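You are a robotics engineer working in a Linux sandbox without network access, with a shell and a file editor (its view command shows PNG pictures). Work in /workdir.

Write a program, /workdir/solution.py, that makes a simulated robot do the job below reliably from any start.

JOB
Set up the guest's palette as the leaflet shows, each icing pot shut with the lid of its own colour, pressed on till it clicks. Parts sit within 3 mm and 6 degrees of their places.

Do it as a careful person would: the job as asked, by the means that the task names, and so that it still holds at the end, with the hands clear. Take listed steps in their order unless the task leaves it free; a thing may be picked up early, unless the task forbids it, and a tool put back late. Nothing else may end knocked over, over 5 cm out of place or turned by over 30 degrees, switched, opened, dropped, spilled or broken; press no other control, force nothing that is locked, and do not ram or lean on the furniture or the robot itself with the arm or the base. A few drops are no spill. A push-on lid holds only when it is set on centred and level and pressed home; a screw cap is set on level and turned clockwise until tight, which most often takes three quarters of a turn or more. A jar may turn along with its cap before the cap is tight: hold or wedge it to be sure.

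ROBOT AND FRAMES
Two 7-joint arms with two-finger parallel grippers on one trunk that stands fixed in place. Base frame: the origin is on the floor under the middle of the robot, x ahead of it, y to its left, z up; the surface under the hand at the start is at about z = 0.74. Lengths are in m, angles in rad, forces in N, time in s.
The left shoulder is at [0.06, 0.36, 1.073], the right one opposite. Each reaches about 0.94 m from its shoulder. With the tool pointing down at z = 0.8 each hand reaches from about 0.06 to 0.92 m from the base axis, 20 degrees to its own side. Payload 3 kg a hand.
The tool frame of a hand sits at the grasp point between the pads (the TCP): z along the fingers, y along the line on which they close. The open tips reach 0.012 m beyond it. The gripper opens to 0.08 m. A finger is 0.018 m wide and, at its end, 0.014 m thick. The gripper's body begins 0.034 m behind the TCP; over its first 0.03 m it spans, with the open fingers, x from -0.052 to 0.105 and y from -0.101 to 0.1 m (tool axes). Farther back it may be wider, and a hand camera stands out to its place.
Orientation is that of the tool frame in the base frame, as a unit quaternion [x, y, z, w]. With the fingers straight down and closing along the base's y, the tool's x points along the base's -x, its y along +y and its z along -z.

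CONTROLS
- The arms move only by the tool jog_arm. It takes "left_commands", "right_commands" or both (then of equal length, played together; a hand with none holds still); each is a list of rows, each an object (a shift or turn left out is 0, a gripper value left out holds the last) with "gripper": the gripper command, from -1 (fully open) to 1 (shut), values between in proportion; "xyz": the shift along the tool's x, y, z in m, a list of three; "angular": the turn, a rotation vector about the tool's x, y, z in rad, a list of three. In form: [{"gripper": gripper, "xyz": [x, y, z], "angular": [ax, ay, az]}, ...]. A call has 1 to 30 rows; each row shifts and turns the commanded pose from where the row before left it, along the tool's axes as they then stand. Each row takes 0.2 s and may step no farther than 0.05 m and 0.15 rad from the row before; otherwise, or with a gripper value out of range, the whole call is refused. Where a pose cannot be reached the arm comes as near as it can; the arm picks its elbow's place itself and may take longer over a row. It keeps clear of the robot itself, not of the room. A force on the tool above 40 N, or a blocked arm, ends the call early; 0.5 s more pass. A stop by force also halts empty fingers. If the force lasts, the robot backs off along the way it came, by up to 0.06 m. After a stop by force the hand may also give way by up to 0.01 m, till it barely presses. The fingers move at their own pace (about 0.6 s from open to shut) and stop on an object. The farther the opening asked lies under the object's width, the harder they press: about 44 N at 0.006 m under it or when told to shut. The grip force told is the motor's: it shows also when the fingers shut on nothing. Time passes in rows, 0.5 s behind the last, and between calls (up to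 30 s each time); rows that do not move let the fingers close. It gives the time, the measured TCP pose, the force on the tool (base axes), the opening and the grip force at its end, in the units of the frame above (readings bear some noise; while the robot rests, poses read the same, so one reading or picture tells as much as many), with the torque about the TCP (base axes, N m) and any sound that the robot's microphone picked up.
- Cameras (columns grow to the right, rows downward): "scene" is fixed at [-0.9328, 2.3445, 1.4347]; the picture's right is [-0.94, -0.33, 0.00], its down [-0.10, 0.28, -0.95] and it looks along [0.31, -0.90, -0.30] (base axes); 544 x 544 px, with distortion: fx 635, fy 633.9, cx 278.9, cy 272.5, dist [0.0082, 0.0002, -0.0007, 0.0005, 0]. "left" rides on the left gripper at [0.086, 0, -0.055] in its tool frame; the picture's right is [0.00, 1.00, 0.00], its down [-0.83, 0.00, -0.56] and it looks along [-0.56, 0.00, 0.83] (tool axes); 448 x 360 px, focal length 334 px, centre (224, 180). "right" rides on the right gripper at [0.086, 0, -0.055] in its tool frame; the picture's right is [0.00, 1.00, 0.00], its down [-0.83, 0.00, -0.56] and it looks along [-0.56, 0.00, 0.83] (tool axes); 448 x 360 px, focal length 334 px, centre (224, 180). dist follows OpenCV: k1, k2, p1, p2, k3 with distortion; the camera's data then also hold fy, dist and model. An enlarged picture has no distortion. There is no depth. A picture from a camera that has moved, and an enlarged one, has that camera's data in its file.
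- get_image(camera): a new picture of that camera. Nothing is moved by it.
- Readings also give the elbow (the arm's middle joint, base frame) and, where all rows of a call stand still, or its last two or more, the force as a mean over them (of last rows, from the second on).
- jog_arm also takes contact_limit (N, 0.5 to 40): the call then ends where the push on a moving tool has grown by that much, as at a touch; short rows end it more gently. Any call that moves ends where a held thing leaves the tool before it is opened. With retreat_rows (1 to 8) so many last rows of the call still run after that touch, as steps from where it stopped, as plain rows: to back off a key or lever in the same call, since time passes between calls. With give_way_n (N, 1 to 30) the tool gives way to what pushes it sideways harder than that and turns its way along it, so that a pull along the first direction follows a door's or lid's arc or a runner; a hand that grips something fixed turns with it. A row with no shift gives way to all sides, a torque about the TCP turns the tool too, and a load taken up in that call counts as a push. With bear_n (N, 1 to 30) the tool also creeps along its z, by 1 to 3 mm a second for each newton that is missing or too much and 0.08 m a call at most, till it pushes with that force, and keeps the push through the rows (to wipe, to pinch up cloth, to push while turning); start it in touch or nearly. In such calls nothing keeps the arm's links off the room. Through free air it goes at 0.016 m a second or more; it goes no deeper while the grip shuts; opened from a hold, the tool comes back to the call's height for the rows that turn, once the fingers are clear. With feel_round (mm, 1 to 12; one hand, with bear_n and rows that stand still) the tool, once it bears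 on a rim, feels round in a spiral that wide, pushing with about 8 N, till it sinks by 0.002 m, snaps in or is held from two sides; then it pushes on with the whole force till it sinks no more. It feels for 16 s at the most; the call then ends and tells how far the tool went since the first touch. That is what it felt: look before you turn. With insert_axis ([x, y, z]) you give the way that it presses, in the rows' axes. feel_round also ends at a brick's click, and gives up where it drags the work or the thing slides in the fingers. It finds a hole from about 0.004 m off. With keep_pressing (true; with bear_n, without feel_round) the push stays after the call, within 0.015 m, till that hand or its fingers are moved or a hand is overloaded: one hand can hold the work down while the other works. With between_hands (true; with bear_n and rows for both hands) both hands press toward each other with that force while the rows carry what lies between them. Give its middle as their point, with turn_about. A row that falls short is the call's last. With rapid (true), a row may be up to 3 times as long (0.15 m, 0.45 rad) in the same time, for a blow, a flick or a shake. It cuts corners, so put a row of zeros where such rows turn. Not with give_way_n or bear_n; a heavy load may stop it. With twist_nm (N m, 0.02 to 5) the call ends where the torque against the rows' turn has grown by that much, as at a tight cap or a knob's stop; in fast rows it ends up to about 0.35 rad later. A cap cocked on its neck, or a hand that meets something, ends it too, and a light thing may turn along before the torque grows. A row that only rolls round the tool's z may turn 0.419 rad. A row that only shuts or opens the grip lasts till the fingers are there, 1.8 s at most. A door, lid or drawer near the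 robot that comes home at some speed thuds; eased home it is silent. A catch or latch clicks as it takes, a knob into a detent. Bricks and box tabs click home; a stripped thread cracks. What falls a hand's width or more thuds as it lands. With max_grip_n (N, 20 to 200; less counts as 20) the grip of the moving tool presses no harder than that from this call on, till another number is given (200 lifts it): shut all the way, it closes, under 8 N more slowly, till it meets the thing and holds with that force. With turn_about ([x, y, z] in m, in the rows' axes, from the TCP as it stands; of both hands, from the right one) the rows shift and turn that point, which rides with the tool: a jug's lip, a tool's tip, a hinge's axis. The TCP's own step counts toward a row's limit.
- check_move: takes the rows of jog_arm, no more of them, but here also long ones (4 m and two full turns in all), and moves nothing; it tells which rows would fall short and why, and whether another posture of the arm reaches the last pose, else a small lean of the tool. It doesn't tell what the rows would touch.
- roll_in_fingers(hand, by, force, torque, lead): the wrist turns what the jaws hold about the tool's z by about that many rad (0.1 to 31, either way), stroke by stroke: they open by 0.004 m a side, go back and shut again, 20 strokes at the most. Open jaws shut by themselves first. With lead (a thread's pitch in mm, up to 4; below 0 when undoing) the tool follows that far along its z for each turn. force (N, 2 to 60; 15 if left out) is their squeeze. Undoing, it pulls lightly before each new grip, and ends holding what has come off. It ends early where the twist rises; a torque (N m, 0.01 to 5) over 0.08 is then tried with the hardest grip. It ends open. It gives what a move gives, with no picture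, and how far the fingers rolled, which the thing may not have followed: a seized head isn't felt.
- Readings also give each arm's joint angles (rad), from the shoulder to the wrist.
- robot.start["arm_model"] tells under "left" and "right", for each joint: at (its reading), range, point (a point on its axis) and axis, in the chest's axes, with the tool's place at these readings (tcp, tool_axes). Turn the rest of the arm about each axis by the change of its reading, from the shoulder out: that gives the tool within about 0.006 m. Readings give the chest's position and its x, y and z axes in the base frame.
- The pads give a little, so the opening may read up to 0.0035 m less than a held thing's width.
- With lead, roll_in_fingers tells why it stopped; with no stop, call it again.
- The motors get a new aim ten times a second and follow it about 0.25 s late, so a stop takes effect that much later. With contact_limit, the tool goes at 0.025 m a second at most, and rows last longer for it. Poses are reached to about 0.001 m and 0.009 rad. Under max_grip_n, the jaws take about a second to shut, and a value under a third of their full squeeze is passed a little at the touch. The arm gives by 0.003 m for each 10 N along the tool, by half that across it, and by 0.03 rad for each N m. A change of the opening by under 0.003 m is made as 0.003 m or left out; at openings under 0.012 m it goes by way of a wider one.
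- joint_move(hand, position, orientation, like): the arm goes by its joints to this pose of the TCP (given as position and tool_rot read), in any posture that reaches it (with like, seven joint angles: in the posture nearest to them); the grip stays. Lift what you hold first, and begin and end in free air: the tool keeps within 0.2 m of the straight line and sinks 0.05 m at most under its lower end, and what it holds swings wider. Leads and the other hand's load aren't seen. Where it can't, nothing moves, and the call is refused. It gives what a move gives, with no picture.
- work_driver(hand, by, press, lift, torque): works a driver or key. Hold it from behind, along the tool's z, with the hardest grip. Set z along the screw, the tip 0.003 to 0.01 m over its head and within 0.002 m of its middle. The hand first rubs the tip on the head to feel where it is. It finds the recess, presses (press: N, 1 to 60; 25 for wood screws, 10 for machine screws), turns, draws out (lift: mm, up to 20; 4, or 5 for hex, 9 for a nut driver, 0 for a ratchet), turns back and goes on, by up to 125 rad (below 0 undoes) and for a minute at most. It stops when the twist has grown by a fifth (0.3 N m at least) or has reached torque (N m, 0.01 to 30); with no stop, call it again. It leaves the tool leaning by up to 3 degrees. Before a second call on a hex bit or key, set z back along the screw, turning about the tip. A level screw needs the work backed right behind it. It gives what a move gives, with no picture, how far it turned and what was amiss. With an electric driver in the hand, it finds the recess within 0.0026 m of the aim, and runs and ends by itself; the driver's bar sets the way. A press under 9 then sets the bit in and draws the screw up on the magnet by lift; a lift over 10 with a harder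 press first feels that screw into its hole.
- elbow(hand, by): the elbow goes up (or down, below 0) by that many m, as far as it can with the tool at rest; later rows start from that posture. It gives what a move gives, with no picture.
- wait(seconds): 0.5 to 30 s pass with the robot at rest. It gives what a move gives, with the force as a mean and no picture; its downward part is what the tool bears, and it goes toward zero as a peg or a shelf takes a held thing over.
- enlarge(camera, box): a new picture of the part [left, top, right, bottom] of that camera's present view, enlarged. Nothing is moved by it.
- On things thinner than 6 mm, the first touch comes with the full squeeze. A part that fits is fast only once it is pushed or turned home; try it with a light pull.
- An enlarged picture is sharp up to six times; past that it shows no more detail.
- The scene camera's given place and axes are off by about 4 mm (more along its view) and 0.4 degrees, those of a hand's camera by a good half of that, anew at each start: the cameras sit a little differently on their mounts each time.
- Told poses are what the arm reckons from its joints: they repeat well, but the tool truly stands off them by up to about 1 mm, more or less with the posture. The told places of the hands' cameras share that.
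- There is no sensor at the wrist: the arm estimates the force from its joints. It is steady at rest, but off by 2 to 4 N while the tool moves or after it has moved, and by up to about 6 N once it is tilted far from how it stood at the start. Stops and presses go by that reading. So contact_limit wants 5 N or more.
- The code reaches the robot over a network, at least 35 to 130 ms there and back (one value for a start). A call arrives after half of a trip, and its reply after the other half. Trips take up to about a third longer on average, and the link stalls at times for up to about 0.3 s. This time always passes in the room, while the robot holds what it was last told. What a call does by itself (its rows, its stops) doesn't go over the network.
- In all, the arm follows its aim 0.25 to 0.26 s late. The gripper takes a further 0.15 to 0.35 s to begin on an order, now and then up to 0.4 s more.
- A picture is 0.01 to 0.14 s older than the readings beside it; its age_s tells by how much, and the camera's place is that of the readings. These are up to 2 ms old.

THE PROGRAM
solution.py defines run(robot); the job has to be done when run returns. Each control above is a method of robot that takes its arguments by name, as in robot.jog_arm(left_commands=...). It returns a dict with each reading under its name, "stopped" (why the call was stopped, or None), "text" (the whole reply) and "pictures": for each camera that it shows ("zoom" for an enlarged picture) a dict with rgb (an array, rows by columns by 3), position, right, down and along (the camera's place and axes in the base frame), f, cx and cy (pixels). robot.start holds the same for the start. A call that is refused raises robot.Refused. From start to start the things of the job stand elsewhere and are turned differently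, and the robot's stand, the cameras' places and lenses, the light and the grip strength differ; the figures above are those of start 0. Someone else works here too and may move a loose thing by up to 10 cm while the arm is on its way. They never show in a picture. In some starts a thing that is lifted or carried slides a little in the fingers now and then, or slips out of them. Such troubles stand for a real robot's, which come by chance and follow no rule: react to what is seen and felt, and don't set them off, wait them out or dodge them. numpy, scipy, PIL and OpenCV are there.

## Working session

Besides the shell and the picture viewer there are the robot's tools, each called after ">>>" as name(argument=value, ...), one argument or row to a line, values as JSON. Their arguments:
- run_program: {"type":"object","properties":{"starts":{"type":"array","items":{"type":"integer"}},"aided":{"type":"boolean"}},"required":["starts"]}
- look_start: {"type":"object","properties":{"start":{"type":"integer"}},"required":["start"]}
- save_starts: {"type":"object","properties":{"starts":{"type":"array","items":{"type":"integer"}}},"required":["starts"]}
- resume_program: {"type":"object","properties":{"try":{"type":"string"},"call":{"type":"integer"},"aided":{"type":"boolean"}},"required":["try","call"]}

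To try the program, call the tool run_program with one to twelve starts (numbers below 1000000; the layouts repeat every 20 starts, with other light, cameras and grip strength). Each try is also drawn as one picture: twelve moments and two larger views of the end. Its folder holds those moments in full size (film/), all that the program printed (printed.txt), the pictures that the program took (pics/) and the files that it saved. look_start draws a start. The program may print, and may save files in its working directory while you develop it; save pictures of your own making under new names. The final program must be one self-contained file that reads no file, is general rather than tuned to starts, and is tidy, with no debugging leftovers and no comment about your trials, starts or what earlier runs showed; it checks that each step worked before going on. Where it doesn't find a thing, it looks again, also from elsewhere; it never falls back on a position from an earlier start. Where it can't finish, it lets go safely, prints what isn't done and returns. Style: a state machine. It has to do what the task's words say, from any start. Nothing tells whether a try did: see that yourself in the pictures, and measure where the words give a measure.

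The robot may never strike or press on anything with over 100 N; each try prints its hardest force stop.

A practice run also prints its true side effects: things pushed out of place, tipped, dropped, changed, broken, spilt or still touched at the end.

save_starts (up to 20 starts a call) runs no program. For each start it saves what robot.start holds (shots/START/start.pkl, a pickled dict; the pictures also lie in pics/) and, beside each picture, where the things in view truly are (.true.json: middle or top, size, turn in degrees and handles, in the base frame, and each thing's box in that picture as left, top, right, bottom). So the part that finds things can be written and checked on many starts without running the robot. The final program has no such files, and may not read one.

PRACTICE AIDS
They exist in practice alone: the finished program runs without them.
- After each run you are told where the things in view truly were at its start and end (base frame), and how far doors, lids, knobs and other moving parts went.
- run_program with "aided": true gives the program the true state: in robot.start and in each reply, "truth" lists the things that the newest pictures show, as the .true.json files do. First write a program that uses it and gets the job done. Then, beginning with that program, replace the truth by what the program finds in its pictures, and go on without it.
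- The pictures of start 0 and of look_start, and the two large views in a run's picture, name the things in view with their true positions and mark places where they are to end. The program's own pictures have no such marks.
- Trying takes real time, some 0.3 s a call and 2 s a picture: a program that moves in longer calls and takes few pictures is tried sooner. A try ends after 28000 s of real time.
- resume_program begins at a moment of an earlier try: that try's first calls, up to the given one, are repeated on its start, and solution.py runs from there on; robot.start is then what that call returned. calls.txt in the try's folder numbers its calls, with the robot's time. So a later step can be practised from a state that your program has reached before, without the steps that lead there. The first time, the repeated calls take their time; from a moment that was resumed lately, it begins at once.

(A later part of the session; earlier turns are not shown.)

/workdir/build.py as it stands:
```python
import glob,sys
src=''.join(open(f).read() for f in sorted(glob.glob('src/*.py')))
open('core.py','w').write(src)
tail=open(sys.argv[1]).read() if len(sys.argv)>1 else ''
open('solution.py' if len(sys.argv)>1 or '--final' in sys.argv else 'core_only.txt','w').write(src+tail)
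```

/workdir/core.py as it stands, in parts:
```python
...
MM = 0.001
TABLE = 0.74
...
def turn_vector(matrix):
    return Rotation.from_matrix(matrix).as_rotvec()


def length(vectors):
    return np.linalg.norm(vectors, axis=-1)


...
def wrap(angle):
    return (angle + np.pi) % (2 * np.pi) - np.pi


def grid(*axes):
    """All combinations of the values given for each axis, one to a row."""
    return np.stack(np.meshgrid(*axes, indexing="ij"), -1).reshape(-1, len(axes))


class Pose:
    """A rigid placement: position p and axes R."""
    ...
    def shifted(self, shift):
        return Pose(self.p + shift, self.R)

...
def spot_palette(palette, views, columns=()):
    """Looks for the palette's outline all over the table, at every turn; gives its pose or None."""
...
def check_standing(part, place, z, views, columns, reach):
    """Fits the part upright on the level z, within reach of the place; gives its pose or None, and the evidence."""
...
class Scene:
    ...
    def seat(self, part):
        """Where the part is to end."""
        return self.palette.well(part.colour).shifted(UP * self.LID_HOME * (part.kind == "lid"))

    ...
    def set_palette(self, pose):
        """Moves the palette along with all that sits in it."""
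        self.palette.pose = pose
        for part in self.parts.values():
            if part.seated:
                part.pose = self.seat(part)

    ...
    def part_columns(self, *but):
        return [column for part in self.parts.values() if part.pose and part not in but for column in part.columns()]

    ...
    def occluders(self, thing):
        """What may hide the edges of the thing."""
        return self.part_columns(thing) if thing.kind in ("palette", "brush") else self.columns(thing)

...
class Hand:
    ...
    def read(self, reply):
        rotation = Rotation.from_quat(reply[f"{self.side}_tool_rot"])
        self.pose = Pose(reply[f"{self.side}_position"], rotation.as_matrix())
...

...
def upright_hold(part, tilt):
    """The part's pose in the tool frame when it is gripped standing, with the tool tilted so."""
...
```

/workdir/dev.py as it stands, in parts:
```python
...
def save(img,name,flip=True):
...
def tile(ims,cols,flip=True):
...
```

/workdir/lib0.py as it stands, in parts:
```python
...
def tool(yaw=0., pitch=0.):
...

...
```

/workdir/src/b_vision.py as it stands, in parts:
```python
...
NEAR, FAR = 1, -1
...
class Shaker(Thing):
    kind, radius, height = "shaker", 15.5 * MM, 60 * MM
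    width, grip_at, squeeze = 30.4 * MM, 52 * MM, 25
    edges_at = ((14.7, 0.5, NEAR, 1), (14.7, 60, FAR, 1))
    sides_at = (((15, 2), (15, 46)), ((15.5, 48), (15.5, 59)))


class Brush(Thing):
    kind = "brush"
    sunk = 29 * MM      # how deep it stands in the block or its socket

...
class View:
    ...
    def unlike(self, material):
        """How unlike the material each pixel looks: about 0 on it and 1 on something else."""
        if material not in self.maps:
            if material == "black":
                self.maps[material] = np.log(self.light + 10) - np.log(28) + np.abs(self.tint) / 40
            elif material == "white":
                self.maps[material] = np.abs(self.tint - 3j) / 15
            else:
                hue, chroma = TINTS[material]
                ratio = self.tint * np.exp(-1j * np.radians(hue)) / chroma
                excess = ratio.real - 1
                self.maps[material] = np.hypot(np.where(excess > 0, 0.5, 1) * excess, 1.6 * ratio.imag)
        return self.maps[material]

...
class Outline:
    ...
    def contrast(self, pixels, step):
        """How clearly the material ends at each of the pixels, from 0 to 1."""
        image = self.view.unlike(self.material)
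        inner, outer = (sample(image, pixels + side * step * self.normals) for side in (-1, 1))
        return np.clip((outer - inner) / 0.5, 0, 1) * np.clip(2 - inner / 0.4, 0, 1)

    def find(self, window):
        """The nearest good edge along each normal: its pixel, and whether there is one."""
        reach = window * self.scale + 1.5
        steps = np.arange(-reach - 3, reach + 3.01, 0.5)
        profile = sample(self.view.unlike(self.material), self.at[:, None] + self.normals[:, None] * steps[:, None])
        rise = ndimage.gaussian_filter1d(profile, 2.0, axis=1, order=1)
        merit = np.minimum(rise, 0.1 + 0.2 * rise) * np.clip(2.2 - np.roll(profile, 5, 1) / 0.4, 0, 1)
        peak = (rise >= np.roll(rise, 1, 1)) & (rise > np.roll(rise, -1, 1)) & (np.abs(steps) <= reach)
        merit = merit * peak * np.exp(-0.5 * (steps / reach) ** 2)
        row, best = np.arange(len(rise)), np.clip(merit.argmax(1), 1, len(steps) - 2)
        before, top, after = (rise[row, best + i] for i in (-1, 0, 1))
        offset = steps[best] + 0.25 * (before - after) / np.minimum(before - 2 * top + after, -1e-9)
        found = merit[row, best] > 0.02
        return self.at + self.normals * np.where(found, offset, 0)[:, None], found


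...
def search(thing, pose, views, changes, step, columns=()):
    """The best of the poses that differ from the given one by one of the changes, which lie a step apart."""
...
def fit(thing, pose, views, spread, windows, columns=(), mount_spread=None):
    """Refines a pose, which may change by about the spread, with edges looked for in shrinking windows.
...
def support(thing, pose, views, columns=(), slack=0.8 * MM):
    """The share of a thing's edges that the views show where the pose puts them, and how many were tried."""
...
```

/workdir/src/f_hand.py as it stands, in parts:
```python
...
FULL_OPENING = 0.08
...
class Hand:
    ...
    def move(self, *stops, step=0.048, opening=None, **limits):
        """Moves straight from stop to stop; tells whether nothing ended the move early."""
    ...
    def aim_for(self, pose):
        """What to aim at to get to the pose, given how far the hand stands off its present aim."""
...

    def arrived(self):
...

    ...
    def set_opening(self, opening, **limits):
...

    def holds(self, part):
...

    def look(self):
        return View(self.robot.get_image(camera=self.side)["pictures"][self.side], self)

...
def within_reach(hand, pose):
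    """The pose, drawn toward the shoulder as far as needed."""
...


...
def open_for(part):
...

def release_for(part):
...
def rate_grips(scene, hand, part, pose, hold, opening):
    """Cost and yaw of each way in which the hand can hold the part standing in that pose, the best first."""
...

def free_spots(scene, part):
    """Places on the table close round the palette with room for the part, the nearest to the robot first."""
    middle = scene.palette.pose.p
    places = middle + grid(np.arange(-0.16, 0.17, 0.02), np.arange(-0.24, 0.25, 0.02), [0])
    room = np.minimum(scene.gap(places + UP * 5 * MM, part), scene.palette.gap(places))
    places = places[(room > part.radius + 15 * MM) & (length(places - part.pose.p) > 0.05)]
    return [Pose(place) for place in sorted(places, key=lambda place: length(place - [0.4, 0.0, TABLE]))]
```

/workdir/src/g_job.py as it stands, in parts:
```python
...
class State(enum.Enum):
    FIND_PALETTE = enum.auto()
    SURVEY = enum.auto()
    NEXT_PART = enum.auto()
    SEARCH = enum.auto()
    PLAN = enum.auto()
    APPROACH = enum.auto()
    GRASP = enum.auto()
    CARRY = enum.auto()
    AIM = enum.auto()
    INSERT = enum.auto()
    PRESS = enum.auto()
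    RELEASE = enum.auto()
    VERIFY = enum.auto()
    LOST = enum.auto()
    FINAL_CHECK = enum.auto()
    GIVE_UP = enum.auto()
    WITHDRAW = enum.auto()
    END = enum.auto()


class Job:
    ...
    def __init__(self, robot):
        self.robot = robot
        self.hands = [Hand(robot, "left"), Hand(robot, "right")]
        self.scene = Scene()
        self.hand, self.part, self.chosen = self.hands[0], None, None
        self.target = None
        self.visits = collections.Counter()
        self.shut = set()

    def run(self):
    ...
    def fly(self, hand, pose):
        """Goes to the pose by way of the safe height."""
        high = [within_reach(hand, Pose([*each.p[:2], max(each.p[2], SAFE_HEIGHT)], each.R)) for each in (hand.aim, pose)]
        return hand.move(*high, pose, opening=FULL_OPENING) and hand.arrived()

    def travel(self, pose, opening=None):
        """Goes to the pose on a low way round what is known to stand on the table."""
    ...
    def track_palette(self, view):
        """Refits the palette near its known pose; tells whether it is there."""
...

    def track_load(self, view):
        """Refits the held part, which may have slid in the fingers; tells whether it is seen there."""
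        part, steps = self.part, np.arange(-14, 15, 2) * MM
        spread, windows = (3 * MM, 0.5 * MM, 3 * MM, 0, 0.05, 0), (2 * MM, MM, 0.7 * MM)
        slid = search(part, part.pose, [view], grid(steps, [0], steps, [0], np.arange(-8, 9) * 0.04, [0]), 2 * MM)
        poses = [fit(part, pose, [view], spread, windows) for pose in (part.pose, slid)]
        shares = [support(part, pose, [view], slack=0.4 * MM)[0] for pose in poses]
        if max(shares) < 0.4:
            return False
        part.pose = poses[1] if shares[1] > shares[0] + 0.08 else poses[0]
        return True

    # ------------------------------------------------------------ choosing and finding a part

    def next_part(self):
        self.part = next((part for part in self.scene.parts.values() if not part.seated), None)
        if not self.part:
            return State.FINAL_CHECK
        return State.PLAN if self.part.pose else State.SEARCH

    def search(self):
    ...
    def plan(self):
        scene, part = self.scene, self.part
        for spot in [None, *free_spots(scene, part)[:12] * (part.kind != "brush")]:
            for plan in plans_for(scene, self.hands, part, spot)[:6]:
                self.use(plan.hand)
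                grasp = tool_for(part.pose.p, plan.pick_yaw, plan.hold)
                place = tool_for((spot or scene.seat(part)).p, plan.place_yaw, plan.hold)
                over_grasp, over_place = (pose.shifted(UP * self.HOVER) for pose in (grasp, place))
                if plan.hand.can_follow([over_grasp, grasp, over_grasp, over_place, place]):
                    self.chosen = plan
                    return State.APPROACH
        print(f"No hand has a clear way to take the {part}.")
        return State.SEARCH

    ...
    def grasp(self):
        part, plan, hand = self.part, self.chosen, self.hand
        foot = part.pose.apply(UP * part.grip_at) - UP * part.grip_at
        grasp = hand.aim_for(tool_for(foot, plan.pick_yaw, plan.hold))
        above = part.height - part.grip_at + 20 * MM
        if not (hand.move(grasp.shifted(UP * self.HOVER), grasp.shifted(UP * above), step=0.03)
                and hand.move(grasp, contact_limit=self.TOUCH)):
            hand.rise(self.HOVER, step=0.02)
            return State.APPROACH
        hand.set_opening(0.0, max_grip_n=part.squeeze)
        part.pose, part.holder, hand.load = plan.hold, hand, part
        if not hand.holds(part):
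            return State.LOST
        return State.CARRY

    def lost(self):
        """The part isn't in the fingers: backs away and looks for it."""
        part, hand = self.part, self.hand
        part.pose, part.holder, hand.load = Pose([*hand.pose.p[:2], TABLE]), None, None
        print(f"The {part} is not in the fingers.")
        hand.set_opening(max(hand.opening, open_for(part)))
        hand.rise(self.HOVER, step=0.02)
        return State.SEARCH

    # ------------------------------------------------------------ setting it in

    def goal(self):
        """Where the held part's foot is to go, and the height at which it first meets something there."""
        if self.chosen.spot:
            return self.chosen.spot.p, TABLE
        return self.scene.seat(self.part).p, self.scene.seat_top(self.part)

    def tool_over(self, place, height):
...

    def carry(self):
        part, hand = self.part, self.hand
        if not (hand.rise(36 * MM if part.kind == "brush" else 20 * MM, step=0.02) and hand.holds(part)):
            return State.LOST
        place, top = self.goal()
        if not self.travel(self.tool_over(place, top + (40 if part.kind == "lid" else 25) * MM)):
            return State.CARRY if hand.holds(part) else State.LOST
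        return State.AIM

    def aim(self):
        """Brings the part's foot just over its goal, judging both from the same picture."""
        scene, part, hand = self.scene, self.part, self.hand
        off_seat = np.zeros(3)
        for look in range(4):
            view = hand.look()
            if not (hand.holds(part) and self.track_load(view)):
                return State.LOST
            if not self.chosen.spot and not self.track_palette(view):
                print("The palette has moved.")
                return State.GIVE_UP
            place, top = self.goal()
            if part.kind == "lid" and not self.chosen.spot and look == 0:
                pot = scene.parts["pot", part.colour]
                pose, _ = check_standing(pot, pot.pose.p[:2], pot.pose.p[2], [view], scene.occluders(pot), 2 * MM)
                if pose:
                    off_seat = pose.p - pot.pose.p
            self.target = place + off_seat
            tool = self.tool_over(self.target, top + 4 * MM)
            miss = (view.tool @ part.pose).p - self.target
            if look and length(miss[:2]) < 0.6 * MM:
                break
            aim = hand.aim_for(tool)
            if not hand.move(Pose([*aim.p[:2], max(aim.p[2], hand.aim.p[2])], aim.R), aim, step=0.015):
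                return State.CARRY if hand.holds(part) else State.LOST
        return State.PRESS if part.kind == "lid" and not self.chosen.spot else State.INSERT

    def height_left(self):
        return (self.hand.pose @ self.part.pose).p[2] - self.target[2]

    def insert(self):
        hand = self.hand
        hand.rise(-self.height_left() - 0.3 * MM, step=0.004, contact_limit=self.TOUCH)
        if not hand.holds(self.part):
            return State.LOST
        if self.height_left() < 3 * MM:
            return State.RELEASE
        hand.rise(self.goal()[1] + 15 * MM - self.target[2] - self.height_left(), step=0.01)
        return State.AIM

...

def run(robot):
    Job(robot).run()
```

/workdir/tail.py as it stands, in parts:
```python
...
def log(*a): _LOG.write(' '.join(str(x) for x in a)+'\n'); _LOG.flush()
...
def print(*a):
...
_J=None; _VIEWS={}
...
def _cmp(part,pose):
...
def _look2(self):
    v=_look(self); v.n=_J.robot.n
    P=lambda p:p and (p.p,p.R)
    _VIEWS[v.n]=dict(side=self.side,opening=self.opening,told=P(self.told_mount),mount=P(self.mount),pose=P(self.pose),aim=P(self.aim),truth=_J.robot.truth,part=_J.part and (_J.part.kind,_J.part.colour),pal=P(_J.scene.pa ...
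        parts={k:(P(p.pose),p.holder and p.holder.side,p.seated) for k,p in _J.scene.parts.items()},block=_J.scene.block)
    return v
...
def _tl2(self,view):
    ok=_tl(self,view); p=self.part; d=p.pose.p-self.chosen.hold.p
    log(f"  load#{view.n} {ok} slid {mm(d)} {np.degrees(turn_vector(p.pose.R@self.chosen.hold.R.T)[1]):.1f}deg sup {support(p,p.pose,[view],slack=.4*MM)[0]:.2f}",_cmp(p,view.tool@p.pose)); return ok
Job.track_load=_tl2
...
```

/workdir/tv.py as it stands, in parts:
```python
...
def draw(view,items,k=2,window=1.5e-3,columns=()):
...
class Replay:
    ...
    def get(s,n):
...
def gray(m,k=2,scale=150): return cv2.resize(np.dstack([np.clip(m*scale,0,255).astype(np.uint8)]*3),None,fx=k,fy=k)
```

View /workdir/v/a.png

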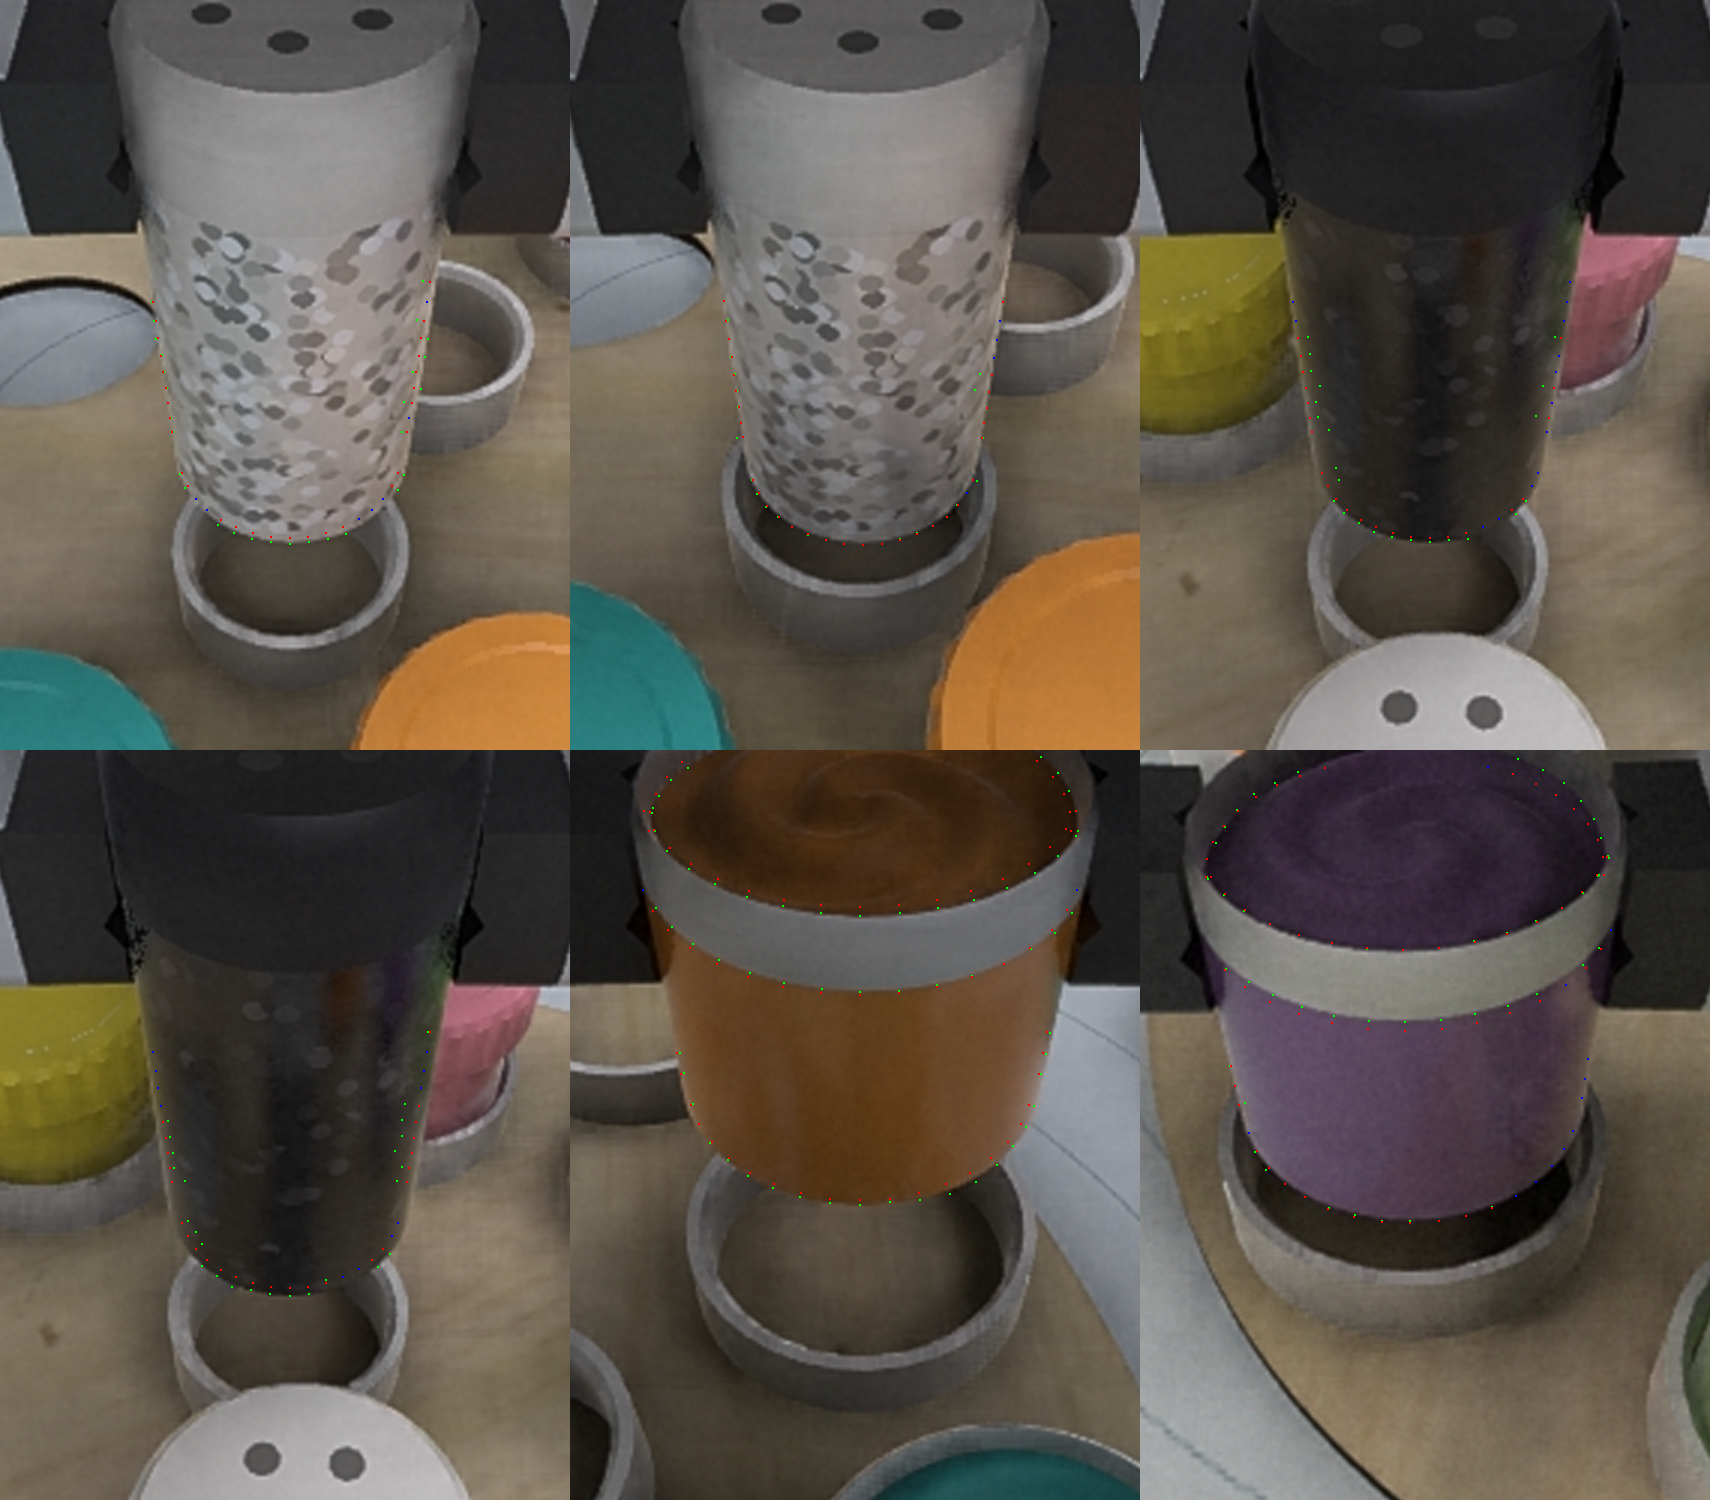

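```bash
cd /workdir && cp -r src src_v1 && python - <<'E'
import re
def sub(f,a,b,n=1):
    s=open(f).read(); assert s.count(a)>=1,(f,a); open(f,'w').write(s.replace(a,b,n))
B='src/b_vision.py'
sub(B,'''    sides_at = (((15, 2), (15, 46)), ((15.5, 48), (15.5, 59)))
''','''    sides_at = (((15, 2), (15, 46)), ((15.5, 48), (15.5, 59)))

    def edges(self, eye):
        """Having no hue of its own, it is known by any kind of edge."""
        return [(*edge[:3], None) for edge in super().edges(eye)]
''')
sub(B,"edges_at = ((14.7, 0.5, NEAR, 1), (14.7, 60, FAR, 1))","edges_at = ((15, 0, NEAR, 1), (15.4, 60, NEAR, 1), (15.4, 60, FAR, 1))")
sub(B,'''            if material == "black":
                self.maps[material] = np.log(self.light + 10) - np.log(28) + np.abs(self.tint) / 40
            elif material == "white":
                self.maps[material] = np.abs(self.tint - 3j) / 15
''','''            if material is None:
                self.maps[material] = 2 * np.log(self.light + 3) + 1j * np.abs(self.tint) / 20
''')
sub(B,'''        return np.clip((outer - inner) / 0.5, 0, 1) * np.clip(2 - inner / 0.4, 0, 1)
''','''        if self.material is None:
            return np.clip(np.abs(outer - inner) / 0.5, 0, 1)
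        return np.clip((outer - inner) / 0.5, 0, 1) * np.clip(2 - inner / 0.4, 0, 1)
''')
sub(B,'''        merit = np.minimum(rise, 0.1 + 0.2 * rise) * np.clip(2.2 - np.roll(profile, 5, 1) / 0.4, 0, 1)
''','''        if self.material is None:
            rise, inside = np.abs(rise), 1
        else:
            inside = np.clip(2.2 - np.roll(profile, 5, 1) / 0.4, 0, 1)
        merit = np.minimum(rise, 0.1 + 0.2 * rise) * inside
''')
E
cat > t1.py <<'E'
from tv import *
R=Replay('009_start0')
ims=[]
for n in (322,328,342,359,361):
    v,sc,p=R.get(n)
    hold=upright_hold(p,0); cols=sc.part_columns(p)
    steps=np.arange(-14,15,1)*MM
    slid=search(p,hold,[v],grid(steps,[0],steps,[0],np.arange(-8,9)*0.04,[0]),1*MM,cols)
    out=[]
    for q,sp in ((hold,(MM,.5*MM,MM,0,.015,0)),(slid,(3*MM,.5*MM,3*MM,0,.05,0))):
        f=fit(p,q,[v],sp,(2*MM,MM,.7*MM),cols); out.append(f)
        print(n,(f.p-hold.p)*1000,np.degrees(turn_vector(f.R@hold.R.T))[1].round(1),support(p,f,[v],cols,slack=.4*MM),end=' | ')
    print()
    im=draw(v,[(p,out[0])],k=3,columns=cols)
    ims.append(im[3*70:3*320,3*140:3*310])
ims.append(gray(np.abs(cv2.Sobel(v.unlike(None).real,-1,0,1)),3,200)[3*70:3*320,3*140:3*310])
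save(tile(ims,3),'v/a.png',False)
E
python t1.py
```

```text
322 [ 0.34 -0.19 -0.3 ] 0.1 (np.float64(0.875), 48) | 322 [ 1.46 -0.38 -2.36] -1.4 (np.float64(0.8958333333333334), 48) | 
328 [ 0.41 -0.22 -0.33] 0.1 (np.float64(0.9583333333333334), 48) | 328 [ 1.49 -0.35 -2.31] -1.3 (np.float64(0.9166666666666666), 48) | 
342 [ 0.11 -0.09 -0.16] 0.2 (np.float64(0.8541666666666666), 48) | 342 [-5.94 -0.1   7.42] -8.8 (np.float64(0.8125), 64) | 
359 [ 0.67 -0.18  0.01] 0.6 (np.float64(0.78), 50) | 359 [-8.76 -0.13 13.32] -4.7 (np.float64(0.5789473684210527), 76) | 
361 [ 0.68 -0.23 -0.  ] 0.3 (np.float64(0.7368421052631579), 38) | 361 [-0.88 -0.18  6.13] -5.5 (np.float64(0.7843137254901961), 51) | 
```

View /workdir/v/a.png

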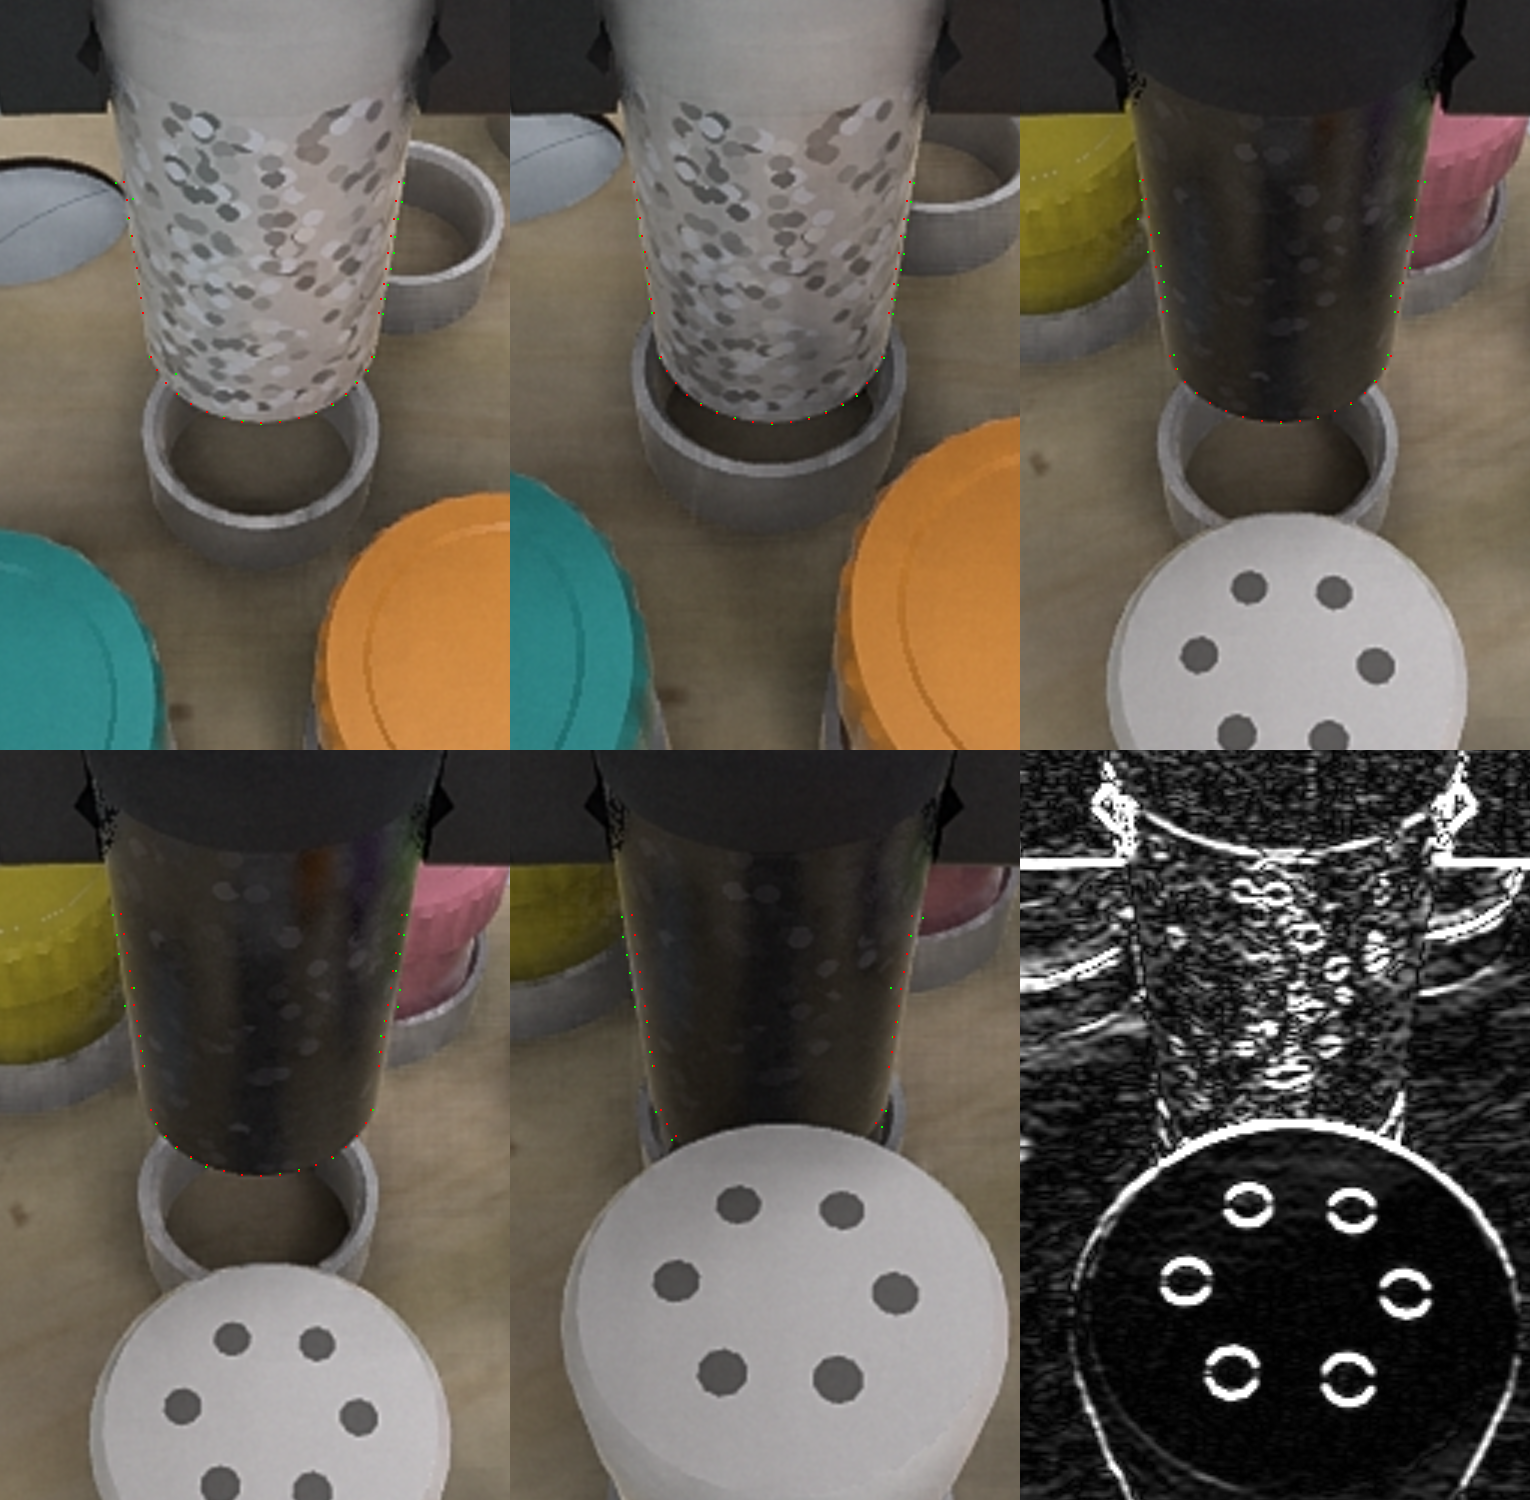

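```bash
cd /workdir && python - <<'E'
def sub(f,a,b,n=1):
    s=open(f).read(); assert s.count(a)>=1,(f,a); open(f,'w').write(s.replace(a,b,n))
def between(f,a,b,new):
    s=open(f).read(); i=s.index(a); j=s.index(b,i); open(f,'w').write(s[:i]+new+s[j:])
G='src/g_job.py'; F='src/f_hand.py'
sub(F,'''    def look(self):''','''    def is_empty(self):
        return self.opening < 2 * MM

    def look(self):''')
sub(G,"return hand.move(*high, pose, opening=FULL_OPENING) and hand.arrived()","return hand.move(*high, pose, opening=None if hand.load else FULL_OPENING) and hand.arrived()")
sub(G,"    AIM = enum.auto()\n","    FOLLOW_PALETTE = enum.auto()\n    AIM = enum.auto()\n")
sub(G,"self.target = None\n","self.target = self.hold = None\n")
between(G,"    def track_load(self, view):","    # ------------------------------------------------------------ choosing",'''    def track_load(self, view):
        """Refits the held part; tells whether it has slid in the fingers."""
        part, steps, columns = self.part, np.arange(-14, 15, 2) * MM, self.scene.occluders(self.part)
        changes, windows = grid(steps, [0], steps, [0], np.arange(-8, 9) * 0.04, [0]), (2 * MM, MM, 0.7 * MM)
        kept = fit(part, self.hold, [view], (0.7 * MM, 0.5 * MM, 0.7 * MM, 0, 0.01, 0), windows, columns)
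        slid = search(part, self.hold, [view], changes, 2 * MM, columns)
        slid = fit(part, slid, [view], (3 * MM, 0.5 * MM, 3 * MM, 0, 0.05, 0), windows, columns)
        kept_share, slid_share = (support(part, pose, [view], columns, 0.4 * MM)[0] for pose in (kept, slid))
        has_slid = slid_share > max(kept_share + 0.15, 0.5)
        part.pose = slid if has_slid else kept
        if has_slid:
            self.hold = slid
        return has_slid

''')
sub(G,"part.pose, part.holder, hand.load = plan.hold, hand, part\n        if not hand.holds(part):\n            return State.LOST\n",
'''if not hand.holds(part):
            hand.set_opening(open_for(part) + 10 * MM)
            hand.rise(self.HOVER, step=0.02)
            print(f"The {part} is not between the fingers.")
            return State.SEARCH
        self.hold, part.pose, part.holder, hand.load = plan.hold, plan.hold, hand, part
        hand.rise(36 * MM if part.kind == "brush" else 20 * MM, step=0.02)
''')
between(G,"    def lost(self):","    # ------------------------------------------------------------ setting it in",'''    def lost(self):
        """The part has slipped out of the fingers: backs away and looks for it."""
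        part, hand = self.part, self.hand
        part.pose, part.holder, hand.load = Pose([*hand.pose.p[:2], TABLE]), None, None
        print(f"The {part} has slipped out of the fingers.")
        hand.rise(self.HOVER, step=0.02)
        return State.SEARCH

''')
between(G,"    def carry(self):","    def height_left(self):",'''    def carry(self):
        """Takes the part over its seat or, if it can't be set in as it is held, over a free spot."""
        scene, part, plan, hand = self.scene, self.part, self.chosen, self.hand
        if hand.is_empty():
            return State.LOST
        for spot in [plan.spot, *free_spots(scene, part, hand.pose.p)[:12] * (part.kind != "brush")]:
            grips = rate_grips(scene, hand, part, spot or scene.seat(part), self.hold, release_for(part))
            if grips:
                plan.spot = spot
                _, plan.place_yaw = min((cost + abs(wrap(yaw - plan.place_yaw)), yaw) for cost, yaw in grips)
                place, top = self.goal()
                over = self.tool_over(place, top + (40 if part.kind == "lid" else 25) * MM)
                return State.AIM if self.travel(over) else State.CARRY
        print(f"There is no clear way to set the {part} down.")
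        return State.GIVE_UP

    def follow_palette(self):
        """The palette isn't where it was: looks for it from higher up."""
        scene, hand, views = self.scene, self.hand, []
        for shift in ([0, 0, 0.08], [0, 0.06, 0.04], [0, -0.12, 0]):
            hand.move(within_reach(hand, hand.aim.shifted(shift)), step=0.03)
            views.append(hand.look())
            pose = spot_palette(scene.palette, views, scene.part_columns())
            if pose:
                scene.set_palette(pose)
                return State.CARRY
        print("The palette is nowhere to be seen.")
        return State.GIVE_UP

    def aim(self):
        """Brings the part's foot just over its goal, judging both from the same picture."""
        scene, part, hand = self.scene, self.part, self.hand
        off_seat = np.zeros(3)
        for look in range(4):
            view = hand.look()
            if hand.is_empty():
                return State.LOST
            if self.track_load(view):
                return State.CARRY
            if not self.chosen.spot and not self.track_palette(view) and look == 0:
                return State.FOLLOW_PALETTE
            place, top = self.goal()
            if part.kind == "lid" and not self.chosen.spot and look == 0:
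                pot = scene.parts["pot", part.colour]
                pose, _ = check_standing(pot, pot.pose.p[:2], pot.pose.p[2], [view], scene.occluders(pot), 2 * MM)
                if pose:
                    off_seat = pose.p - pot.pose.p
            self.target = place + off_seat
            miss = length(((view.tool @ part.pose).p - self.target)[:2])
            aim = hand.aim_for(self.tool_over(self.target, top + (2 if look and miss < 1.5 * MM else 5) * MM))
            if not hand.move(Pose([*aim.p[:2], max(aim.p[2], hand.aim.p[2])], aim.R), aim, step=0.015):
                return State.CARRY
            if look and miss < 1.5 * MM:
                break
        return State.PRESS if part.kind == "lid" and not self.chosen.spot else State.INSERT

''')
sub(G,'''        if not hand.holds(self.part):
            return State.LOST
        if self.height_left() < 3 * MM:''','''        if hand.is_empty():
            return State.LOST
        if self.height_left() < 3 * MM:''')
sub(G,'''            if not hand.holds(self.part):
                return State.LOST
            if "snap"''','''            if hand.is_empty():
                return State.LOST
            if "snap"''')
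sub(G,"*free_spots(scene, part)[:12]","*free_spots(scene, part, part.pose.p)[:12]")
sub(F,"def free_spots(scene, part):","def free_spots(scene, part, away_from):")
sub(F,"length(places - part.pose.p) > 0.05","length((places - away_from)[:, :2]) > 0.05")
sub('tail.py','''    log(f"  load#{view.n} {ok} slid''','''    log(f"  load#{view.n} {'SLID' if ok else 'kept'} by''')
sub('tail.py',"[view],slack=.4*MM)[0]:.2f}\",_cmp(p,view.tool@p.pose))","[view],self.scene.occluders(p),.4*MM)[0]:.2f}\",_cmp(p,view.tool@p.pose))")
sub('tail.py',"truth=_J.robot.truth,part=","truth=_J.robot.truth,hold=P(_J.hold),part=")
sub('tail.py',"    MOST" if False else "def run(robot):\n    global _J","Job.MOST_VISITS=6\ndef run(robot):\n    global _J")
E
python build.py tail.py && python -c "import solution" && rm -f log.txt
```

```text
(no output)
```

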